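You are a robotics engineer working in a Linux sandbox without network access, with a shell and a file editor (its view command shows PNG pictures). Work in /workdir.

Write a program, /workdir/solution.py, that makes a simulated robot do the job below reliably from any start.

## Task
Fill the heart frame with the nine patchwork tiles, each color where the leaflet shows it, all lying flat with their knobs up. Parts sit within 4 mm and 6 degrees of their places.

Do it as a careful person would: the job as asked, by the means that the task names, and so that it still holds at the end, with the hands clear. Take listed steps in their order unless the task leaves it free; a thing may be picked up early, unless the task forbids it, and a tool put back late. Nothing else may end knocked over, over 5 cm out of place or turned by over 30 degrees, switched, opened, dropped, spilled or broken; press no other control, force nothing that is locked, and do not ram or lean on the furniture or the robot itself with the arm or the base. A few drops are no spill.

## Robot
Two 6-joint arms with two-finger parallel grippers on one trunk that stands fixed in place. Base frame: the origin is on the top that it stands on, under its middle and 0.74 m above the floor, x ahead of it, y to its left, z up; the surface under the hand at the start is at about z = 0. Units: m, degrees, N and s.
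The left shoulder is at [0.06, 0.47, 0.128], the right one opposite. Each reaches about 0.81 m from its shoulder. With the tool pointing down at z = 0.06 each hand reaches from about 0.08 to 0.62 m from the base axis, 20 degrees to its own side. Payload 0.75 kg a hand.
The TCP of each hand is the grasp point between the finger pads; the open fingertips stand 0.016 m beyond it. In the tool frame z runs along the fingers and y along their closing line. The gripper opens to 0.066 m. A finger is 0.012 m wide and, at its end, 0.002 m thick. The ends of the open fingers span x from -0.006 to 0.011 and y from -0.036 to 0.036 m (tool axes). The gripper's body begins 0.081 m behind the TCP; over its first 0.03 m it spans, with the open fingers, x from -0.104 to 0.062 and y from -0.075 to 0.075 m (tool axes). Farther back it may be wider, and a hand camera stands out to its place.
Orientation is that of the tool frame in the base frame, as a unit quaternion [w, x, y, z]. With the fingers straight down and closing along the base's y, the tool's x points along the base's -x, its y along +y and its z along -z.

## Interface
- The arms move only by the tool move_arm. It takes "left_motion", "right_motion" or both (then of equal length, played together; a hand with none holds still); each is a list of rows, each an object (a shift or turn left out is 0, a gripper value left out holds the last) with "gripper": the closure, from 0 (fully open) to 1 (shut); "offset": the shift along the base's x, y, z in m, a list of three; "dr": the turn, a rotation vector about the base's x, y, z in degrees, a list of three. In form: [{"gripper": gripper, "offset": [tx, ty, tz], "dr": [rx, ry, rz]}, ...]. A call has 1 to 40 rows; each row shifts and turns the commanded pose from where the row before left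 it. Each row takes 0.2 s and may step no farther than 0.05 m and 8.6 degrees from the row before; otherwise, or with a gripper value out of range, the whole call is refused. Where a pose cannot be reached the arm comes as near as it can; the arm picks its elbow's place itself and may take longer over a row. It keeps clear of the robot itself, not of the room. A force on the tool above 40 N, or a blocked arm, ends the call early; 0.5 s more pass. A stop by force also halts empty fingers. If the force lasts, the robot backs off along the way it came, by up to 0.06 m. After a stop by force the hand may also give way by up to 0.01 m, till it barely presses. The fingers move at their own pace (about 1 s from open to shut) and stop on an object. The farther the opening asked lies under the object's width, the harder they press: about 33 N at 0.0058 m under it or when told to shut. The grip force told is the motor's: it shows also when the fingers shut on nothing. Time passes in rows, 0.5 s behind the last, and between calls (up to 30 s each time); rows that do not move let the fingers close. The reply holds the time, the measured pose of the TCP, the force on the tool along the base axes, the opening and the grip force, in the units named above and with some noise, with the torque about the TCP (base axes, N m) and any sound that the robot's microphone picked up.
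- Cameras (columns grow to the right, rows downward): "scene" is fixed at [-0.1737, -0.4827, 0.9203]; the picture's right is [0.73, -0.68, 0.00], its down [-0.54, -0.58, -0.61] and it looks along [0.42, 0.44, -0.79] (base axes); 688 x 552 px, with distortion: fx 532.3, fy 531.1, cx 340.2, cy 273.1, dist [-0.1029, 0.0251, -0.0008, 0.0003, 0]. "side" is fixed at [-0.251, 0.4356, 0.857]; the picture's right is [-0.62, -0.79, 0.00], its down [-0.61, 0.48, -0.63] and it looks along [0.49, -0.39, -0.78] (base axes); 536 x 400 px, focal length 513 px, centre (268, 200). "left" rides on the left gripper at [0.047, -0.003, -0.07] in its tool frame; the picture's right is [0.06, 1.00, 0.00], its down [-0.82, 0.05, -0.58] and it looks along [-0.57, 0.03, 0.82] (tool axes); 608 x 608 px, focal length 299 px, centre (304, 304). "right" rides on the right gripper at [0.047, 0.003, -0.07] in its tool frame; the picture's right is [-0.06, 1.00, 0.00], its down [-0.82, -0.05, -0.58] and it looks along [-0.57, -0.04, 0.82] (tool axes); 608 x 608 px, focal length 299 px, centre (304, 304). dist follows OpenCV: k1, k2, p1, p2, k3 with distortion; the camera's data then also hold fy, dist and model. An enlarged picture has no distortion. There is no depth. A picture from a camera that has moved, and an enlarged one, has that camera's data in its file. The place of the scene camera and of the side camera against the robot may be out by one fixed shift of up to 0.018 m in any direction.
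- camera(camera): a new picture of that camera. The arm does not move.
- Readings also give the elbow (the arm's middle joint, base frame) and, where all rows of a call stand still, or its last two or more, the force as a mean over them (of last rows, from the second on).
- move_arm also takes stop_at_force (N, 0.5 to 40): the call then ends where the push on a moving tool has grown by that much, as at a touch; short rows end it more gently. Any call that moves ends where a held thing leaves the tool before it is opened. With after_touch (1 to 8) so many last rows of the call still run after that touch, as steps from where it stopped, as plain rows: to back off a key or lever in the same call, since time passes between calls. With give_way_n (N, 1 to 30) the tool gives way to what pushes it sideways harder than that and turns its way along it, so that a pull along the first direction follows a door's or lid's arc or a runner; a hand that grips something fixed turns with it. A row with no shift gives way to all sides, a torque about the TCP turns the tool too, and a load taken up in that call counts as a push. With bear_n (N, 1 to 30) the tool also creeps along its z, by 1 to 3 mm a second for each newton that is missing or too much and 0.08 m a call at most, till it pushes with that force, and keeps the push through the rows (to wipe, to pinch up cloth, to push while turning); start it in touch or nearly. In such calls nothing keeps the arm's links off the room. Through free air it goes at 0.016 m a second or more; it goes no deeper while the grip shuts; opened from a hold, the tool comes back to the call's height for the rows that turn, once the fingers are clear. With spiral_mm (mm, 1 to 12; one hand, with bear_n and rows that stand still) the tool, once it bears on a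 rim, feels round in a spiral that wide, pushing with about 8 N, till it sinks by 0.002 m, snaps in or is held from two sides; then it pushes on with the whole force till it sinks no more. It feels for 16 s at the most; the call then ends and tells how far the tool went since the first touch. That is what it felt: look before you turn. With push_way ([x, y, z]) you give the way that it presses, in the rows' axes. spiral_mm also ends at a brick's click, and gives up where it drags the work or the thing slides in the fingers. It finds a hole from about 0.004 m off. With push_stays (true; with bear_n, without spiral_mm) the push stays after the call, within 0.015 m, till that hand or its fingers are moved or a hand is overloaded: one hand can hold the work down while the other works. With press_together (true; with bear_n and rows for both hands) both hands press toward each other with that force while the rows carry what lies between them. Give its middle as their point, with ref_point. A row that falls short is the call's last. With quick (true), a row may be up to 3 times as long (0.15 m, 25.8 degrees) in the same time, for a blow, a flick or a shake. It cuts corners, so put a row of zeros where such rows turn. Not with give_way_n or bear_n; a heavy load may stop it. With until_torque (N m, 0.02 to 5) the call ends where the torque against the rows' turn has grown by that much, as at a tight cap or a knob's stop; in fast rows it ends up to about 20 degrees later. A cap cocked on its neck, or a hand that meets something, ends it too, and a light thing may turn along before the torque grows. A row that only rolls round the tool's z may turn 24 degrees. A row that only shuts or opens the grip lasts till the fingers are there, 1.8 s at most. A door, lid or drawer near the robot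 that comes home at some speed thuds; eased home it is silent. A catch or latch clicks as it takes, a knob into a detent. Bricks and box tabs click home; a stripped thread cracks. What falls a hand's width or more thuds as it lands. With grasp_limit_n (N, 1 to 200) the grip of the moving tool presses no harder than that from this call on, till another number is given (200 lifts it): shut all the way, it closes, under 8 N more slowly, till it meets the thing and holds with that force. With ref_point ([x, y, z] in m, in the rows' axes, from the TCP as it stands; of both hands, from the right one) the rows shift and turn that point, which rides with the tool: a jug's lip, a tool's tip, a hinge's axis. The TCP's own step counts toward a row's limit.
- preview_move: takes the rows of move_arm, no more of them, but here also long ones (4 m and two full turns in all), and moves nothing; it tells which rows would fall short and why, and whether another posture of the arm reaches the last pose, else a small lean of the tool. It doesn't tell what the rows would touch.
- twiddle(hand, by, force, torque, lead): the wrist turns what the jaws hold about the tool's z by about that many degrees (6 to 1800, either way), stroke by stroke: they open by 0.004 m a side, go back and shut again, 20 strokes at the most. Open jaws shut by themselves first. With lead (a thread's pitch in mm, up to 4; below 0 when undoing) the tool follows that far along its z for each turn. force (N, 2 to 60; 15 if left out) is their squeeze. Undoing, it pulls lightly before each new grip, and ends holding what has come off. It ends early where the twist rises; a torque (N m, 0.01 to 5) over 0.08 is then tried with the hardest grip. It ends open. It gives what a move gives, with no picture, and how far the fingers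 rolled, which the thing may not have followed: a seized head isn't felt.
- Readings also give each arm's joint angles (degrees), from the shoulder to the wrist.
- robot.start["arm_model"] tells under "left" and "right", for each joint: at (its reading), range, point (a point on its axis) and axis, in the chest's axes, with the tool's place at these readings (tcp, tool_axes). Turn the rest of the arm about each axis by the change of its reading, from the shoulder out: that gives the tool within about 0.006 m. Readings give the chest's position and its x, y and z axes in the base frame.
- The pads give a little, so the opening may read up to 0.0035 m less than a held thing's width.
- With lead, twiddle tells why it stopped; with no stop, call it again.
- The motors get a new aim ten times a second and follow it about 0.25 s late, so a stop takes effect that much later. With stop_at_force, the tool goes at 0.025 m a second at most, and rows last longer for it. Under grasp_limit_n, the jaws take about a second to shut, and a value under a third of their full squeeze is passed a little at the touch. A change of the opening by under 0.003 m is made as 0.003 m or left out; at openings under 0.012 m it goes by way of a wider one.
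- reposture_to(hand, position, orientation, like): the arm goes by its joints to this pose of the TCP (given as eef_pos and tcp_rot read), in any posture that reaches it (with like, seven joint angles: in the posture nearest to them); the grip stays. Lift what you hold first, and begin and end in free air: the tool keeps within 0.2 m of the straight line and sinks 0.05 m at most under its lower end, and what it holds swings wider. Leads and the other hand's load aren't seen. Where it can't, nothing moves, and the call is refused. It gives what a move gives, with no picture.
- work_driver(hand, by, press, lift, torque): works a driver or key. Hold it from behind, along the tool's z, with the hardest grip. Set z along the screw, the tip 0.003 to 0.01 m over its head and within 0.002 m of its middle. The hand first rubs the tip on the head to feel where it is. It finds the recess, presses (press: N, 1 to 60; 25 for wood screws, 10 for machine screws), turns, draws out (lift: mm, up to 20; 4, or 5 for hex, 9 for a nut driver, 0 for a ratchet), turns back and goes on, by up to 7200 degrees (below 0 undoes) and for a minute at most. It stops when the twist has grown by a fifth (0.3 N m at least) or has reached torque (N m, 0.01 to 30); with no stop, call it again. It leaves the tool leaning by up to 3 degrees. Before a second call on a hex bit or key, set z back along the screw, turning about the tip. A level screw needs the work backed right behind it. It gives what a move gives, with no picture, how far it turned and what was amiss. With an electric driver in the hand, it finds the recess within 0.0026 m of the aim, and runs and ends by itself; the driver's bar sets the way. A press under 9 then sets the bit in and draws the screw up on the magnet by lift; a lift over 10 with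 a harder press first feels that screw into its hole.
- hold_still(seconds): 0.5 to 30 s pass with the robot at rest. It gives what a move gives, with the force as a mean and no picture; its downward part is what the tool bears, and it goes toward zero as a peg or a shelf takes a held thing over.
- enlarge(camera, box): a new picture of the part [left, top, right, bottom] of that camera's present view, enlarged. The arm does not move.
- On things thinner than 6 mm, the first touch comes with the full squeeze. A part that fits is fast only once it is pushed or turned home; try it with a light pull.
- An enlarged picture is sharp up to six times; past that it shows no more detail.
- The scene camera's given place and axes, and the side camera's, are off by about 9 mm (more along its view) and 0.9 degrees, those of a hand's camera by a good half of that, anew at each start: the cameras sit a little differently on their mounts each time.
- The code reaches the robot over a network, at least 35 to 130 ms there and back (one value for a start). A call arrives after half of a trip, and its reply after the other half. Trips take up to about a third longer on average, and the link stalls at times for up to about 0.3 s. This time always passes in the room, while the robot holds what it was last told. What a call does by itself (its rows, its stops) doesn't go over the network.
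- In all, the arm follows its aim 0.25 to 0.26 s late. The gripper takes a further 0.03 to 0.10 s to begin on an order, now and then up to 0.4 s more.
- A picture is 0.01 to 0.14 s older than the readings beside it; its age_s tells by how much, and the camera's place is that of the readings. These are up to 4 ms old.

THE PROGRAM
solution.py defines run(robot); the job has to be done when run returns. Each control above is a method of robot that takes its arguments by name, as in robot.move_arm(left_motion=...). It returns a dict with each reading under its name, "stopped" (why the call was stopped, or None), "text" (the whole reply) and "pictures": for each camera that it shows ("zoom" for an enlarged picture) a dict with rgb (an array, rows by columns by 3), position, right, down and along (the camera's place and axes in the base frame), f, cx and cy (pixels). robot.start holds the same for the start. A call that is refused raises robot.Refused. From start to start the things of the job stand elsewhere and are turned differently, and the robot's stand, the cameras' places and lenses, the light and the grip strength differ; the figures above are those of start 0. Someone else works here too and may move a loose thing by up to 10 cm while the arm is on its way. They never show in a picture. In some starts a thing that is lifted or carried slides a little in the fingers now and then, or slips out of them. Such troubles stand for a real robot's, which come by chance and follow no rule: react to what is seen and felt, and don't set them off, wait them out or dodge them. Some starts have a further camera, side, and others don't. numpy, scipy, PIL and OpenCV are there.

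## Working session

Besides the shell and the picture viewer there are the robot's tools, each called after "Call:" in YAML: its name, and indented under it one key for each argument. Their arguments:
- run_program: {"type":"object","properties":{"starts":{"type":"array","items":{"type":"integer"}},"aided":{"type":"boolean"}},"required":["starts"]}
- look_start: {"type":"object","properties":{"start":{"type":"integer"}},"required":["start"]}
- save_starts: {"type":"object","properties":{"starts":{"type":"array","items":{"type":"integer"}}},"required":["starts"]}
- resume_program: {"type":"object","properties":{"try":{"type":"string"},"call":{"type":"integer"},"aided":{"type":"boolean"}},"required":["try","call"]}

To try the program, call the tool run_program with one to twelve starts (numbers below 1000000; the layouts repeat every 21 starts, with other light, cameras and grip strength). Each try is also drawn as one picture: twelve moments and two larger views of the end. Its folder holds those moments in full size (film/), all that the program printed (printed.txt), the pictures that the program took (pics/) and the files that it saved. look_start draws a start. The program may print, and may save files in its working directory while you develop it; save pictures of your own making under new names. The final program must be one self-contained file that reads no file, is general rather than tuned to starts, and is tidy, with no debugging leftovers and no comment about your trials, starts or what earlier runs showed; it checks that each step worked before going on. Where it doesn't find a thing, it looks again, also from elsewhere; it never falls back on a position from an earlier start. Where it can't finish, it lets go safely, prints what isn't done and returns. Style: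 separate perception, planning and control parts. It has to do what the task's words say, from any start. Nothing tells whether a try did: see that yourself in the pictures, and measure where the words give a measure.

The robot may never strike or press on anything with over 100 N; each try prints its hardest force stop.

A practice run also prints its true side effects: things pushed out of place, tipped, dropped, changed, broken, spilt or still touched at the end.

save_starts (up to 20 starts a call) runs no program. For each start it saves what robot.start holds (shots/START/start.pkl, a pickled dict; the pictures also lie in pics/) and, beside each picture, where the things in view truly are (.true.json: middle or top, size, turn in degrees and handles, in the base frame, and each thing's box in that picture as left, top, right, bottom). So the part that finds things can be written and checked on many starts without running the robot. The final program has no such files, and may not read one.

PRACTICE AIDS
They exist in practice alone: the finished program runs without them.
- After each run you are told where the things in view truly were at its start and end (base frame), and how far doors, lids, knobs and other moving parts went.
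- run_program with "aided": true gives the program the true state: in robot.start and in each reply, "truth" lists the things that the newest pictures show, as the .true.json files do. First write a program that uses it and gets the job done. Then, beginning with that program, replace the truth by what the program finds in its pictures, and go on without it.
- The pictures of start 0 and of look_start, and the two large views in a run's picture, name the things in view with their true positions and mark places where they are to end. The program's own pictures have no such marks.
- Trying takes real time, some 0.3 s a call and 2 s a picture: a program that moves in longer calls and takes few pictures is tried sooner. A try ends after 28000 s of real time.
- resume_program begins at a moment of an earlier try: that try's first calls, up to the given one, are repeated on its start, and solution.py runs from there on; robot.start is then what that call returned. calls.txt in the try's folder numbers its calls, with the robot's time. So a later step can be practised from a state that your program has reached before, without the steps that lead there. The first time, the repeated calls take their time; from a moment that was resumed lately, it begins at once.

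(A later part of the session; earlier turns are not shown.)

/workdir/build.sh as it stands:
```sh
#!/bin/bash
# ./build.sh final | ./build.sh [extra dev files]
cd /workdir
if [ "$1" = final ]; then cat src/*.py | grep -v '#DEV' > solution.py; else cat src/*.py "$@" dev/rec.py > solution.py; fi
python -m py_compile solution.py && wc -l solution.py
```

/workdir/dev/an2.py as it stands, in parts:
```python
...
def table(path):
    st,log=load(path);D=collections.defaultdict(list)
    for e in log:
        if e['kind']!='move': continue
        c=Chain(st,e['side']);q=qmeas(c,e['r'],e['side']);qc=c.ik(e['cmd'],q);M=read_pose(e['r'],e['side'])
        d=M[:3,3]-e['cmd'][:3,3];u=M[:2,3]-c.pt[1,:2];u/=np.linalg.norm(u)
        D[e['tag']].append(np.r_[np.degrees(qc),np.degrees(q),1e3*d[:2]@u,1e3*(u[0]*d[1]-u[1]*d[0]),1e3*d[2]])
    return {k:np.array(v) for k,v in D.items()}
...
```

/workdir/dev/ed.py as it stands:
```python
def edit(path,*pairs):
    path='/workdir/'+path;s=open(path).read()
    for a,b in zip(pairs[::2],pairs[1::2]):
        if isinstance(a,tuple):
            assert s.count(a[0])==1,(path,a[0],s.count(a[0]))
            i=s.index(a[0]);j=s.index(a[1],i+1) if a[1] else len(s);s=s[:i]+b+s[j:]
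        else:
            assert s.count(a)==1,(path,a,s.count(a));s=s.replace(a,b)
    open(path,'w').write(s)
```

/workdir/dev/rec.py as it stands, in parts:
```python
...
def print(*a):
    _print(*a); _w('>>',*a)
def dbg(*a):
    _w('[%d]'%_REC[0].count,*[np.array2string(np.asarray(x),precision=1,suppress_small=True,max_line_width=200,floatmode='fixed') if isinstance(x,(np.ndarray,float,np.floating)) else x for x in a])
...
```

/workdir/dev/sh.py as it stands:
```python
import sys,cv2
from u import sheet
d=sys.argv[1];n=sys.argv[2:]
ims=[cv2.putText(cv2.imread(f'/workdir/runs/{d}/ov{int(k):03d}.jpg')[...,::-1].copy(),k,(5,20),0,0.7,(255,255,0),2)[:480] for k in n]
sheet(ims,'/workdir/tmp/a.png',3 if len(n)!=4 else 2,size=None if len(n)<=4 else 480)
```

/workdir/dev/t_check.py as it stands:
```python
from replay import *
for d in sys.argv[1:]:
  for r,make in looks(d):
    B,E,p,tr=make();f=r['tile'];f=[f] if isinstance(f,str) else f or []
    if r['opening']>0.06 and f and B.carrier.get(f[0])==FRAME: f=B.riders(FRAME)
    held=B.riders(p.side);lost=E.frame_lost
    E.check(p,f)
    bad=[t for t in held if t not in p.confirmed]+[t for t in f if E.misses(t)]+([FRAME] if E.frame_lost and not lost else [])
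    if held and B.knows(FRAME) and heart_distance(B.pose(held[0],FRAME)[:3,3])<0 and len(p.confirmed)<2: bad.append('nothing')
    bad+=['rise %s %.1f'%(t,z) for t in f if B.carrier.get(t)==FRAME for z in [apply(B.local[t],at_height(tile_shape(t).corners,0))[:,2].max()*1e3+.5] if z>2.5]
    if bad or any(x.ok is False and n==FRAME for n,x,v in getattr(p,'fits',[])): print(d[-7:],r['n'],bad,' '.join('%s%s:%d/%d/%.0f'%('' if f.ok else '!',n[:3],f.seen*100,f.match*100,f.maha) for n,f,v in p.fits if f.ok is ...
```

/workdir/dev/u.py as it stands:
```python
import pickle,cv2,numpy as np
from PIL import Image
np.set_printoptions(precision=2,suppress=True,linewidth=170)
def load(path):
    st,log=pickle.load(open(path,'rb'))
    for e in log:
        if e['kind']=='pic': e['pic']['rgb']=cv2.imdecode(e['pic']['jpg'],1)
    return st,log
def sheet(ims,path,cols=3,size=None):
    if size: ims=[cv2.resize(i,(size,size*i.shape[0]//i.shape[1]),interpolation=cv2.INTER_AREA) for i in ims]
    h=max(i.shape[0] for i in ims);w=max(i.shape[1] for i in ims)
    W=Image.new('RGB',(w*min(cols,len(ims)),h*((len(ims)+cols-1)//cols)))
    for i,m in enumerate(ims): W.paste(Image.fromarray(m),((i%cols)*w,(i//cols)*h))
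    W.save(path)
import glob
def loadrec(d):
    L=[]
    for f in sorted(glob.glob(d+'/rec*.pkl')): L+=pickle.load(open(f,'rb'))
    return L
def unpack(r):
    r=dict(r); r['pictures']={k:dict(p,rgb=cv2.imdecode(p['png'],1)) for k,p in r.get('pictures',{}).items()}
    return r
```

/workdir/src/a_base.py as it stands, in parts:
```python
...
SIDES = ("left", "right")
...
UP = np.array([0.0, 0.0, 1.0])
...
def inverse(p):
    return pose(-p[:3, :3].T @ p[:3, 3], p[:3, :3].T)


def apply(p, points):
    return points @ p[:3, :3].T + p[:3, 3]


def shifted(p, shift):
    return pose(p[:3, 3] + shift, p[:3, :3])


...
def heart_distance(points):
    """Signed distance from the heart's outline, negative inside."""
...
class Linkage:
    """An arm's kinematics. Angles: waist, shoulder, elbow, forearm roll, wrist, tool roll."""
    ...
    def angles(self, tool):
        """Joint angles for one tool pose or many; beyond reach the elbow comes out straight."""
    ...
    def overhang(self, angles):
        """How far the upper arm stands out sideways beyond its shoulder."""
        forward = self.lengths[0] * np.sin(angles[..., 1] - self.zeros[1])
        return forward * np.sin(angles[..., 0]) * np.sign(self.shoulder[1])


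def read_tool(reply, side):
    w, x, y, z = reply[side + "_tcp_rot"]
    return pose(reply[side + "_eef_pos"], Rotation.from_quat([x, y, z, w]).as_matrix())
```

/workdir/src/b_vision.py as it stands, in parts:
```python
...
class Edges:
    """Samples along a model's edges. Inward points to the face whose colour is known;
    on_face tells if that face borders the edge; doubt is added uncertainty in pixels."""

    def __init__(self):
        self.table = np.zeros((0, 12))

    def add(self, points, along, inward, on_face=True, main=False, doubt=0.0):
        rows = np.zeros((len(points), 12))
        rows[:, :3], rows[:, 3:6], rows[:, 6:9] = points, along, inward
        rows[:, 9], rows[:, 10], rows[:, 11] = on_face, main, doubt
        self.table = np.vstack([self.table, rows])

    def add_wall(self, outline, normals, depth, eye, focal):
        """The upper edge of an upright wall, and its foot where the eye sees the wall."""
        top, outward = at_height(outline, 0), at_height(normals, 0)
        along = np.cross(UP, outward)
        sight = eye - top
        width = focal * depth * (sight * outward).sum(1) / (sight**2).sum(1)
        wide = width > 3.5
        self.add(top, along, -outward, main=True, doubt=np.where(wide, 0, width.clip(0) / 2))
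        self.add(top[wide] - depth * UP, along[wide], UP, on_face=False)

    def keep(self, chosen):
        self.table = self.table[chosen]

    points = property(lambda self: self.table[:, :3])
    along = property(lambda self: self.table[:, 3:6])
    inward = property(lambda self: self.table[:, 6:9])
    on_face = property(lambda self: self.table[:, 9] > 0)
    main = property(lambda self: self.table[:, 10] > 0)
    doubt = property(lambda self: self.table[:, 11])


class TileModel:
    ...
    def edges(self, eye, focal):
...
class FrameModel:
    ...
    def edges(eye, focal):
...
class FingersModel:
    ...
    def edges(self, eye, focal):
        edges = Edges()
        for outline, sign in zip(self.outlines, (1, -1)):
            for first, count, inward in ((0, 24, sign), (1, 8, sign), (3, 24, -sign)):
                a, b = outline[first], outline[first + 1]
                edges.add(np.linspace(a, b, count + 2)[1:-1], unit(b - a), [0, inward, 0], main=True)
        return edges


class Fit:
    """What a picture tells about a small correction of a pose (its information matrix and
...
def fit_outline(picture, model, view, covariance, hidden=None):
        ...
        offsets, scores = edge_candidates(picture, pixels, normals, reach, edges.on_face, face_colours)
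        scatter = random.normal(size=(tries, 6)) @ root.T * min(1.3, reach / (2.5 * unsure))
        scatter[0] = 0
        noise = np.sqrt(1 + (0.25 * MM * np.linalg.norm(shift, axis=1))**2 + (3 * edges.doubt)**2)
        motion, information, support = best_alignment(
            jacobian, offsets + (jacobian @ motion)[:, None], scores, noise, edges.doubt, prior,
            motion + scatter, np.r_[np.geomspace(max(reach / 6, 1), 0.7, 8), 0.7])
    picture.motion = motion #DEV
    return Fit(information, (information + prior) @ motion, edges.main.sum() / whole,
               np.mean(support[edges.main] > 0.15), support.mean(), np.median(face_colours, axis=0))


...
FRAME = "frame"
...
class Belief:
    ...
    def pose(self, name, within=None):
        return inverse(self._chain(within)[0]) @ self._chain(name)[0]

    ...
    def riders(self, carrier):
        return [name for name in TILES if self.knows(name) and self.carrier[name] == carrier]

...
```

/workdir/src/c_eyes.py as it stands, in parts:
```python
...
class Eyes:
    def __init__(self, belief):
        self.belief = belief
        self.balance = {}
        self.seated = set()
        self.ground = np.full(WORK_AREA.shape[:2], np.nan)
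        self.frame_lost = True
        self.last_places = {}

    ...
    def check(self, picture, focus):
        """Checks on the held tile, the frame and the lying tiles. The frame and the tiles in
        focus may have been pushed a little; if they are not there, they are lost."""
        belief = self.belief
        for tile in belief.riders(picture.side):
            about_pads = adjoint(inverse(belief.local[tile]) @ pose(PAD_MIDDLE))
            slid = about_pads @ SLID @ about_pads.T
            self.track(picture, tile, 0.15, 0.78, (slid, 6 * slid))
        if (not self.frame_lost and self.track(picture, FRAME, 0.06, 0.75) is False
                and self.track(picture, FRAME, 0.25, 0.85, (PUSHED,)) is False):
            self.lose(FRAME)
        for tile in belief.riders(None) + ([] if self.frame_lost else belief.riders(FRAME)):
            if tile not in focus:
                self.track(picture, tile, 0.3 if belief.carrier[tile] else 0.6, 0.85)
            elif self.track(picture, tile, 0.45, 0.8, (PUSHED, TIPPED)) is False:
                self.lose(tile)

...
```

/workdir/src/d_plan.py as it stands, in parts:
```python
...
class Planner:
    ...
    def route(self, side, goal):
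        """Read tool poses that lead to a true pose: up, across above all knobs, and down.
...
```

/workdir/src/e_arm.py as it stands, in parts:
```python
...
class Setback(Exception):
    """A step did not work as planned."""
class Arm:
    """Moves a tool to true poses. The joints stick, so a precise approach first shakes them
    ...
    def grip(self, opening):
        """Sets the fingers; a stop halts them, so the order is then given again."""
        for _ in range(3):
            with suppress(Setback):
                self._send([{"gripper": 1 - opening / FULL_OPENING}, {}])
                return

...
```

```bash
cd /workdir/dev && cat > t_odd.py <<'E'
from lib import *
import re
for d in sorted(sum([glob.glob('/workdir/runs/'+a) for a in sys.argv[1:]],[])):
    L=loadrec(d);st=unpack(L[0][2]);links={k:Linkage(st,k) for k in SIDES};calls=[e for e in L if e[0] not in('snap','start')];out=[];F=(0,0);ov=0
    for i,(n,k,r) in enumerate(calls):
        if n!='move_arm': continue
        for l in r.get('text','refused').split('\n'):
            if not re.match(r'(t:|left_|right_|chest|(left|right) joints allow)',l): out.append('%d %s'%(i+1,l[:70]))
        if 'text' in r:
            F=max(F,(round(max(np.linalg.norm(r[s+'_ft_force']) for s in SIDES)),i+1));ov=max(ov,links['left'].overhang(links['left'].angles(read_tool(r,'left'))))
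    log=open(d+'/log.txt').read();R=[float(x) for m in re.findall(r'\]   rise \d (.*)',log) for x in re.findall(r'-?\d+\.\d',m)]
    S=np.array([[float(x) for x in m] for m in re.findall(r'\((\S+) (\S+) (\S+)d\)',(re.findall('STATE.*',log) or ['(0 0 0d)'])[-1])])
    print(d.split('/')[-1],'F',F,'overhang %.0f'%(ov*1e3),'picks',log.count('PICK'),'rise max',max(R or [0]),'seen',re.findall(r'\]   rise (\d)',log)[-2:],'off %.1f %.1fd'%(np.hypot(S[:,0],S[:,1]).max(),abs(S[:,2]).max()),*out[:6])
E
python t_odd.py '012*'; python t_stats.py '012*' | tail -8; cd ..; awk '/PICK cream/{p=1} /PICK red/{p=0} p' runs/012_start12/log.txt | grep -v -e 'pick ' -e ' grip' | sed 's/  */ /g' | cut -c1-130 | head -40
```

```text
012_start11 F (9, 158) overhang 30 picks 11 rise max 1.9 seen ['9', '9'] off 2.5 1.0d
012_start12 F (9, 220) overhang 65 picks 14 rise max 1.5 seen ['9', '9'] off 2.3 0.7d
012_start15 F (15, 192) overhang 73 picks 11 rise max 1.5 seen ['9', '9'] off 1.8 0.9d
012_start19 F (15, 230) overhang 59 picks 10 rise max 1.3 seen ['9', '9'] off 2.1 1.8d
green        n  4 hov 3.2 (sd xy 0.7 z 1.5) caught 0.00 settles 2.8 first xy 1.6 yaw 0.4 z 0.0+-1.1 last xy 0.8 yaw 0.2 J 4 Fz max 5
lean 0       n  9 hov 2.3 (sd xy 0.8 z 1.8) caught 0.00 settles 1.3 first xy 0.8 yaw 0.3 z 0.4+-0.3 last xy 0.7 yaw 0.4 J 5 Fz max 6
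lean 2       n  9 hov 1.9 (sd xy 0.8 z 1.5) caught 0.00 settles 2.1 first xy 1.4 yaw 0.5 z 0.7+-1.3 last xy 0.7 yaw 0.4 J 8 Fz max 5
lean 6       n  8 hov 3.4 (sd xy 1.1 z 1.8) caught 0.00 settles 1.4 first xy 0.9 yaw 0.3 z 0.2+-0.8 last xy 0.7 yaw 0.3 J 4 Fz max 7
lean 10      n 10 hov 2.6 (sd xy 0.8 z 2.9) caught 0.20 settles 1.6 first xy 1.0 yaw 0.7 z 0.9+-1.8 last xy 0.6 yaw 0.3 J 10 Fz max 5
elbow 35     n  5 hov 2.8 (sd xy 0.8 z 3.8) caught 0.20 settles 1.8 first xy 0.9 yaw 0.4 z 1.8+-1.6 last xy 0.6 yaw 0.3 J 8 Fz max 4
elbow 45     n 15 hov 2.6 (sd xy 1.0 z 2.4) caught 0.07 settles 1.4 first xy 0.9 yaw 0.5 z 0.9+-0.9 last xy 0.7 yaw 0.4 J 6 Fz max 6
elbow 60     n 16 hov 2.4 (sd xy 0.7 z 0.8) caught 0.00 settles 1.8 first xy 1.3 yaw 0.4 z -0.0+-1.0 last xy 0.7 yaw 0.3 J 8 Fz max 7
[206] PICK cream left 6.4 lean 23.0 False [171.9 347.6 17.3] 9.3
[208] pic cre:100/100/1j1.03 red:100/100/1 pur:60/100/1
[211] pic cre:68/98/1j1.04 red:93/100/0
[213] pic cre:65/98/1
[216] pic cre:62/100/1 red:67/100/1
[216] in hand [ 1.7 0.5 -1.0 -0.3 -0.2 0.4]
[216] CARRY cream 3.5 False [210.0 77.5 17.0]
[218] pic cre:62/100/0 fra:8/89/1
[220] put down [210.1 79.6 18.2] [0.3 1.9 8.6]
[222] PICK cream left 0.8 lean -12.0 True [210.1 79.6 18.2] 0.7
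[224] pic fra:32/100/3 cre:96/100/1 sca:33/97/1 bro:36/97/1 pin:77/100/1
[227] pic fra:10/100/1 cre:87/100/1
[229] pic fra:11/100/1 cre:87/100/1
[231] pic cre:73/96/1
[234] pic cre:66/82/1
[234] in hand [-0.5 0.1 0.2 -0.4 -0.1 -0.1]
[234] CARRY cream 0.2 True [29.7 99.7 -0.5]
[236] pic !cre:66/75/0j1.07 fra:6/100/1 whi:63/100/1 tea:51/100/1 bro:34/100/1 pin:55/100/0
>> Setback: the cream tile doesn't sit right in the fingers
[237] CARRY cream 0.2 True [29.7 99.7 -0.5]
[239] pic !cre:66/73/0j1.07 fra:6/96/1 whi:62/100/1 tea:50/100/1 bro:33/100/0 pin:54/100/0
>> Setback: the cream tile doesn't sit right in the fingers
[240] CARRY cream 3.3 False [210.0 77.5 17.0]
[242] pic !cre:67/70/0j1.04 fra:19/100/1 pin:36/100/1
[244] put down [210.5 77.0 17.7] [0.5 0.0 2.0]
[249] pic fra:77/99/2 gre:78/90/1 sca:69/100/1 whi:100/100/1 tea:100/100/1 bro:100/100/1 pin:100/100/0
[250] pic fra:56/100/1 sca:70/100/8J1.12 whi:100/100/1 tea:100/98/1 bro:100/100/1 pin:79/100/1
[251] pic fra:41/99/1 gre:78/98/1 sca:70/100/0 whi:100/100/1 tea:100/99/1 bro:59/98/0 pin:45/100/0
[252] pic fra:19/98/1 sca:49/100/0 whi:65/100/0 tea:100/98/1j1.06 bro:100/98/1 pin:68/100/1
[253] pic fra:16/100/0 sca:40/100/0 whi:33/100/0 tea:100/99/1 bro:100/100/0 pin:58/100/0
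[254] pic fra:27/99/1 bro:57/100/0 pin:100/100/1
[254] rise 5 [-0.4 0.4 0.2 0.1 0.1]
[254] STATE sca(-0.8 -1.3 0.1d) whi(-0.5 -1.2 0.0d) tea(-0.5 -2.3 -0.0d) bro(-0.3 -1.4 0.1d) pin(-0.9 0.2 0.2d) [328.3 -31.6 38.5]
[258] pic fra:76/99/2 cre:100/100/4 sca:69/100/2 whi:80/100/1 tea:100/100/0 bro:94/100/0 pin:95/100/1
[259] pic fra:22/100/2 sca:71/100/4J1.10 whi:35/100/1 tea:86/100/1 bro:94/100/1 pin:46/100/0
[260] pic fra:41/99/1 sca:41/100/0 whi:83/100/1j1.05 tea:85/100/1 bro:48/100/0 pin:75/100/1
[261] pic fra:45/100/2 sca:55/100/0 whi:57/100/1 tea:100/100/1j1.05 bro:94/100/1 pin:95/100/1
[262] pic fra:21/100/1 sca:41/100/0 tea:68/100/1 bro:94/100/4J1.13 pin:72/100/1
[263] pic fra:27/100/1 bro:67/100/1 pin:96/100/4J1.10
[263] rise 5 [0.2 0.3 0.1 0.1 0.4]
```

```bash
cd /workdir && rm -f tmp/a.png && (cd dev; python sh.py 012_start12 236 242); awk '/\[263\] STATE/{p=1} /PICK red/{p=0} p' runs/012_start12/log.txt | grep -e PICK -e 'pic' | sed 's/  */ /g' | cut -c1-40 | tr '\n' ' '
```

```text
[263] PICK cream left 1.0 lean -12.0 Tru [266] pic fra:31/100/1 cre:100/100/2 pur [269] pic fra:8/100/1 cre:89/100/1 [269] pick hover [ 0.9 -1.5 30.4] [271] pic cre:66/92/5J1.11 [271] pick down [-0.4 1.7 0.5] [274] pic cre:66/96/1 [276] pic cre:66/94/0 fra:12/100/1 whi:5 [278] pic cre:66/92/0 whi:44/100/0 tea:5 [280] pic cre:65/98/0 fra:7/97/0 whi:41/ [282] pic cre:65/98/0 fra:8/94/0 whi:38/ [284] pic cre:65/100/0j1.07 fra:10/91/0  [286] pic cre:65/100/7J1.65 fra:10/100/0 [291] pic fra:66/99/1 sca:55/100/0 whi:1 [292] pic fra:24/100/1 tea:44/100/1 pin: 
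```

View /workdir/tmp/a.png

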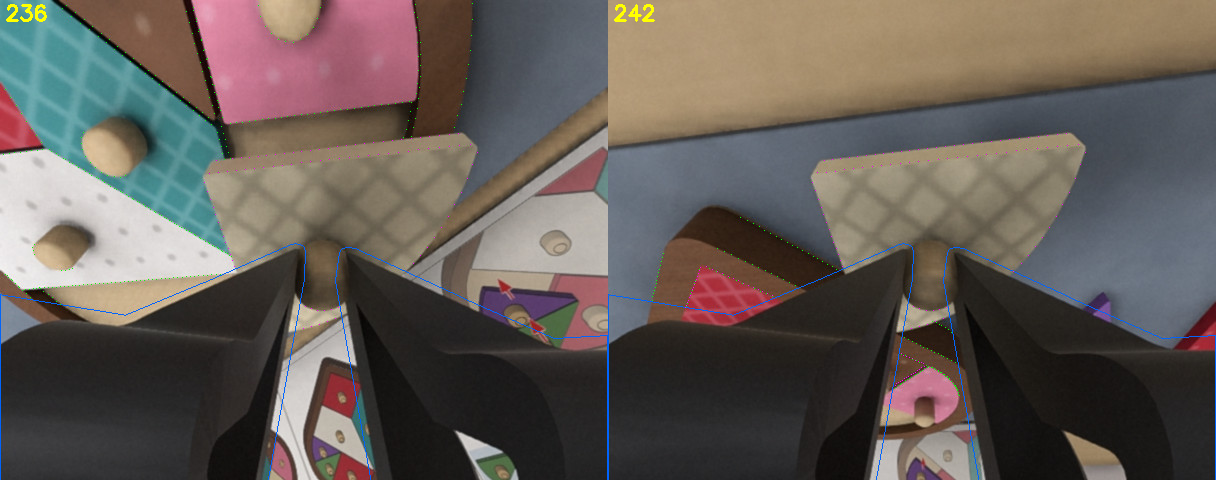

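```bash
cd /workdir/dev && python - <<'E'
from ed import edit
edit('src/b_vision.py',
('    """Samples along a model\'s edges.','    def __init__'),'''    """Samples along a model's edges. Inward points to the face whose colour is known;
    on_face tells if that face borders the edge; stretch numbers the bit of the outline that
    the sample belongs to, if any; doubt is added uncertainty in pixels."""

''',
'on_face=True, main=False, doubt=0.0):','on_face=True, stretch=-1, doubt=0.0):',
'= on_face, main, doubt','= on_face, stretch, doubt',
('        self.add(top, along, -outward, main=True','    def keep'),'''        stretch = len(self.table) + np.arange(len(top))
        self.add(top, along, -outward, True, stretch, np.where(wide, 0, width.clip(0) / 2))
        self.add(top[wide] - depth * UP, along[wide], UP, False, stretch[wide])

''',
'''    main = property(lambda self: self.table[:, 10] > 0)
''','''    stretch = property(lambda self: self.table[:, 10])
    main = property(lambda self: self.on_face & (self.stretch >= 0))
''',
'''[0, inward, 0], main=True)''','''[0, inward, 0],
                          stretch=len(edges.table) + np.arange(count))''',
'''    return Fit(information, (information + prior) @ motion, edges.main.sum() / whole,
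               np.mean(support[edges.main] > 0.15), support.mean(), np.median(face_colours, axis=0))''',
'''    match = np.isin(edges.stretch[edges.main], edges.stretch[support > 0.15]).mean()
    return Fit(information, (information + prior) @ motion, edges.main.sum() / whole,
               match, support.mean(), np.median(face_colours, axis=0))''')
edit('src/c_eyes.py','0.15, 0.78,','0.15, 0.75,')
E
cat > inject.py <<'E'

# ---- dev: injected drops ----
_INJ=dict(rng=None,n=0)
def _rng(arm):
    if _INJ['rng'] is None: _INJ['rng']=np.random.default_rng(int(np.asarray(arm.robot.start['pictures']['left']['rgb']).sum()))
    return _INJ['rng']
def _drop(arm,why):
    t=arm.belief.riders(arm.side)[0];_INJ['n']+=1
    dbg('INJECT',why,t,arm.belief.pose(t)[:3,3]*1e3,'beyond',(heart_distance(arm.belief.pose(t,FRAME)[:3,3]))*1e3)
    arm.grip(0.021);raise Setback('drop')
_travel,_arrive=Arm.travel,Arm.arrive
def travel(self,route):
    r=_rng(self)
    if self.belief.riders(self.side) and _INJ['n']<7 and r.random()<0.4:
        d=heart_distance(apply(inverse(self.belief.pose(FRAME)),route[:,:3,3]))
        w=np.where(np.abs(d-0.015)<0.03,4.,1.)
        _travel(self,route[:r.choice(len(route),p=w/w.sum())+1]);_drop(self,'travel')
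    _travel(self,route)
def arrive(self,goal):
    r=_rng(self)
    if self.belief.riders(self.side) and _INJ['n']<7 and r.random()<0.07:
        _arrive(self,shifted(goal,np.r_[r.normal(size=2)*0.002,0]));_drop(self,'hover')
    _arrive(self,goal)
Arm.travel,Arm.arrive=travel,arrive
E
python t_check.py 012_start12; cd ..; ./build.sh dev/inject.py
```

```text
start12 14 [] !fra:22/51/1
1976 solution.py
```

Call:
run_program:
  starts: [5,7,9,13]
  aided: true

```text
start 5: the program ran to its end; ended at 1094 s after 550 calls; force stops 0; side effects: none; picture: runs/013_start5/film.png
truly, at the start (base frame, m): heart frame middle [0.37, -0.015, 0.024], turned -95.0 degrees; square tile middle [0.291, -0.328, 0.024], turned 165.0 degrees; trapezoid tile middle [0.537, 0.279, 0.024], turned -3.0 degrees; slanted tile middle [0.186, -0.204, 0.022], turned -109.0 degrees; triangle tile middle [0.283, 0.203, 0.024], turned 40.0 degrees; quarter tile middle [0.49, -0.367, 0.024], turned 27.0 degrees; quarter tile middle [0.294, 0.322, 0.024], turned -140.0 degrees; quarter tile middle [0.39, 0.3, 0.024], turned -50.0 degrees; wedge tile middle [0.451, -0.228, 0.024], turned -35.0 degrees; wedge tile middle [0.384, 0.188, 0.024], turned 15.0 degrees; patchwork project board middle [0.37, -0.015, 0.005], turned -95.0 degrees; patchwork leaflet middle [0.636, -0.037, 0.133], turned -95.0 degrees
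truly, at the end (base frame, m): heart frame middle [0.37, -0.015, 0.024], turned -95.0 degrees; square tile middle [0.309, -0.01, 0.044], turned -95.0 degrees; trapezoid tile middle [0.378, -0.066, 0.044], turned -95.0 degrees; slanted tile middle [0.384, 0.007, 0.044], turned 85.0 degrees; triangle tile middle [0.364, 0.059, 0.044], turned -95.0 degrees; quarter tile middle [0.413, 0.066, 0.044], turned -93.0 degrees; quarter tile middle [0.448, 0.027, 0.044], turned -97.0 degrees; quarter tile middle [0.44, -0.069, 0.044], turned -94.0 degrees; wedge tile middle [0.425, -0.104, 0.044], turned -94.0 degrees; wedge tile middle [0.376, -0.101, 0.044], turned -95.0 degrees; patchwork project board middle [0.37, -0.015, 0.005], turned -95.0 degrees
Setback: drop
Setback: drop
Setback: drop
Setback: drop
Setback: the cream tile is not where it was
Setback: drop
Setback: drop
Setback: drop
All nine tiles are in place.
wall 1032 cpu 111

start 7: the program ran to its end; ended at 2842 s after 1236 calls; force stops 1, the hardest at 48 N; side effects: none; picture: runs/013_start7/film.png
truly, at the start (base frame, m): heart frame middle [0.329, 0.006, 0.024], turned -91.0 degrees; square tile middle [0.292, -0.343, 0.024], turned -179.0 degrees; trapezoid tile middle [0.493, 0.335, 0.024], turned -44.0 degrees; slanted tile middle [0.162, -0.278, 0.023], turned 141.0 degrees; triangle tile middle [0.229, 0.218, 0.024], turned 44.0 degrees; quarter tile middle [0.481, -0.352, 0.023], turned -84.0 degrees; quarter tile middle [0.232, 0.338, 0.024], turned -136.0 degrees; quarter tile middle [0.33, 0.321, 0.024], turned -46.0 degrees; wedge tile middle [0.424, -0.202, 0.024], turned -31.0 degrees; wedge tile middle [0.331, 0.209, 0.024], turned 19.0 degrees; patchwork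 project board middle [0.33, 0.006, 0.005], turned -91.0 degrees; patchwork leaflet middle [0.599, -0.042, 0.133], turned -92.0 degrees
truly, at the end (base frame, m): heart frame middle [0.328, 0.007, 0.024], turned -91.0 degrees; square tile middle [0.269, 0.01, 0.044], turned -1.0 degrees; trapezoid tile middle [0.339, -0.042, 0.044], turned -92.0 degrees; slanted tile middle [0.22, -0.131, 0.024], turned 53.0 degrees; triangle tile middle [0.318, 0.08, 0.044], turned -90.0 degrees; quarter tile middle [0.368, 0.092, 0.044], turned -90.0 degrees; quarter tile middle [0.402, 0.056, 0.044], turned -91.0 degrees; quarter tile middle [0.402, -0.043, 0.044], turned -92.0 degrees; wedge tile middle [0.39, -0.079, 0.044], turned -90.0 degrees; wedge tile middle [0.341, -0.078, 0.044], turned -92.0 degrees; patchwork project board middle [0.33, 0.006, 0.005], turned -91.0 degrees
Setback: drop
Setback: drop
Setback: drop
Setback: drop
Setback: the frame or the teal tile can't be found
Setback: the frame or the teal tile can't be found
Setback: the frame or the teal tile can't be found
Setback: the frame or the teal tile can't be found
Setback: the frame or the teal tile can't be found
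Setback: the frame or the teal tile can't be found
Setback: the frame or the teal tile can't be found
STOPPED 843 stopped in row 3 (right hand): the force on the tool passed its limit at 48 N (the readings are from after the stop); the commanded pose is now the measured one
Setback: stopped in row 3 (right hand): the force on the tool passed its limit at 48 N (the readings are from after the stop); the commanded pose is now the measured one
Setback: drop
Setback: drop
Setback: drop
Setback: the fingers did not get round the pink tile's knob
Setback: the fingers did not get round the pink tile's knob
Setback: the fingers did not get round the pink tile's knob
Setback: the fingers did not get round the pink tile's knob
Not in place: teal.
wall 2162 cpu 239

start 9: the program ran to its end; ended at 952 s after 463 calls; force stops 0; side effects: none; picture: runs/013_start9/film.png
truly, at the start (base frame, m): heart frame middle [0.356, 0.037, 0.024], turned -90.0 degrees; square tile middle [0.351, -0.188, 0.024], turned -131.0 degrees; trapezoid tile middle [0.471, 0.315, 0.024], turned -45.0 degrees; slanted tile middle [0.195, -0.291, 0.023], turned 15.0 degrees; triangle tile middle [0.252, 0.247, 0.024], turned 45.0 degrees; quarter tile middle [0.517, -0.359, 0.02], turned 0.0 degrees; quarter tile middle [0.253, 0.367, 0.024], turned -135.0 degrees; quarter tile middle [0.351, 0.353, 0.024], turned -45.0 degrees; wedge tile middle [0.454, -0.169, 0.024], turned -30.0 degrees; wedge tile middle [0.354, 0.241, 0.024], turned 20.0 degrees; patchwork project board middle [0.356, 0.037, 0.005], turned -90.0 degrees; patchwork leaflet middle [0.639, -0.004, 0.133], turned -94.0 degrees
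truly, at the end (base frame, m): heart frame middle [0.355, 0.037, 0.024], turned -90.0 degrees; square tile middle [0.294, 0.037, 0.044], turned -90.0 degrees; trapezoid tile middle [0.366, -0.011, 0.044], turned -90.0 degrees; slanted tile middle [0.37, 0.062, 0.044], turned 90.0 degrees; triangle tile middle [0.344, 0.111, 0.044], turned -90.0 degrees; quarter tile middle [0.395, 0.123, 0.044], turned -90.0 degrees; quarter tile middle [0.429, 0.086, 0.044], turned -90.0 degrees; quarter tile middle [0.43, -0.012, 0.044], turned -90.0 degrees; wedge tile middle [0.418, -0.048, 0.044], turned -91.0 degrees; wedge tile middle [0.368, -0.048, 0.044], turned -90.0 degrees; patchwork project board middle [0.356, 0.037, 0.005], turned -90.0 degrees
Setback: drop
Setback: drop
Setback: the teal tile lies at another slant than it seemed
Setback: drop
Setback: drop
Setback: the frame is not where it was
Setback: drop
Setback: drop
Setback: drop
All nine tiles are in place.
wall 879 cpu 92

start 13: the program ran to its end; ended at 1112 s after 572 calls; force stops 0; side effects: none; picture: runs/013_start13/film.png
truly, at the start (base frame, m): heart frame middle [0.34, -0.017, 0.024], turned -98.0 degrees; square tile middle [0.306, -0.239, 0.024], turned -139.0 degrees; trapezoid tile middle [0.519, 0.31, 0.024], turned -172.0 degrees; slanted tile middle [0.165, -0.218, 0.024], turned 140.0 degrees; triangle tile middle [0.303, 0.17, 0.024], turned 71.0 degrees; quarter tile middle [0.35, -0.424, 0.02], turned -108.0 degrees; quarter tile middle [0.237, 0.349, 0.024], turned -146.0 degrees; quarter tile middle [0.378, 0.296, 0.024], turned -53.0 degrees; wedge tile middle [0.428, -0.322, 0.024], turned -121.0 degrees; wedge tile middle [0.472, 0.15, 0.024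], turned 165.0 degrees; patchwork project board middle [0.341, -0.017, 0.005], turned -98.0 degrees; patchwork leaflet middle [0.614, -0.07, 0.133], turned -96.0 degrees
truly, at the end (base frame, m): heart frame middle [0.34, -0.016, 0.024], turned -98.0 degrees; square tile middle [0.28, -0.008, 0.044], turned -8.0 degrees; trapezoid tile middle [0.345, -0.067, 0.044], turned -98.0 degrees; slanted tile middle [0.355, 0.006, 0.044], turned 82.0 degrees; triangle tile middle [0.338, 0.058, 0.044], turned -98.0 degrees; quarter tile middle [0.388, 0.062, 0.044], turned -96.0 degrees; quarter tile middle [0.42, 0.022, 0.044], turned -98.0 degrees; quarter tile middle [0.408, -0.075, 0.044], turned -98.0 degrees; wedge tile middle [0.391, -0.109, 0.044], turned -98.0 degrees; wedge tile middle [0.342, -0.103, 0.044], turned -98.0 degrees; patchwork project board middle [0.341, -0.017, 0.005], turned -98.0 degrees
Setback: drop
Setback: drop
Setback: drop
Setback: drop
Setback: drop
Setback: drop
Setback: drop
All nine tiles are in place.
wall 1055 cpu 105
```

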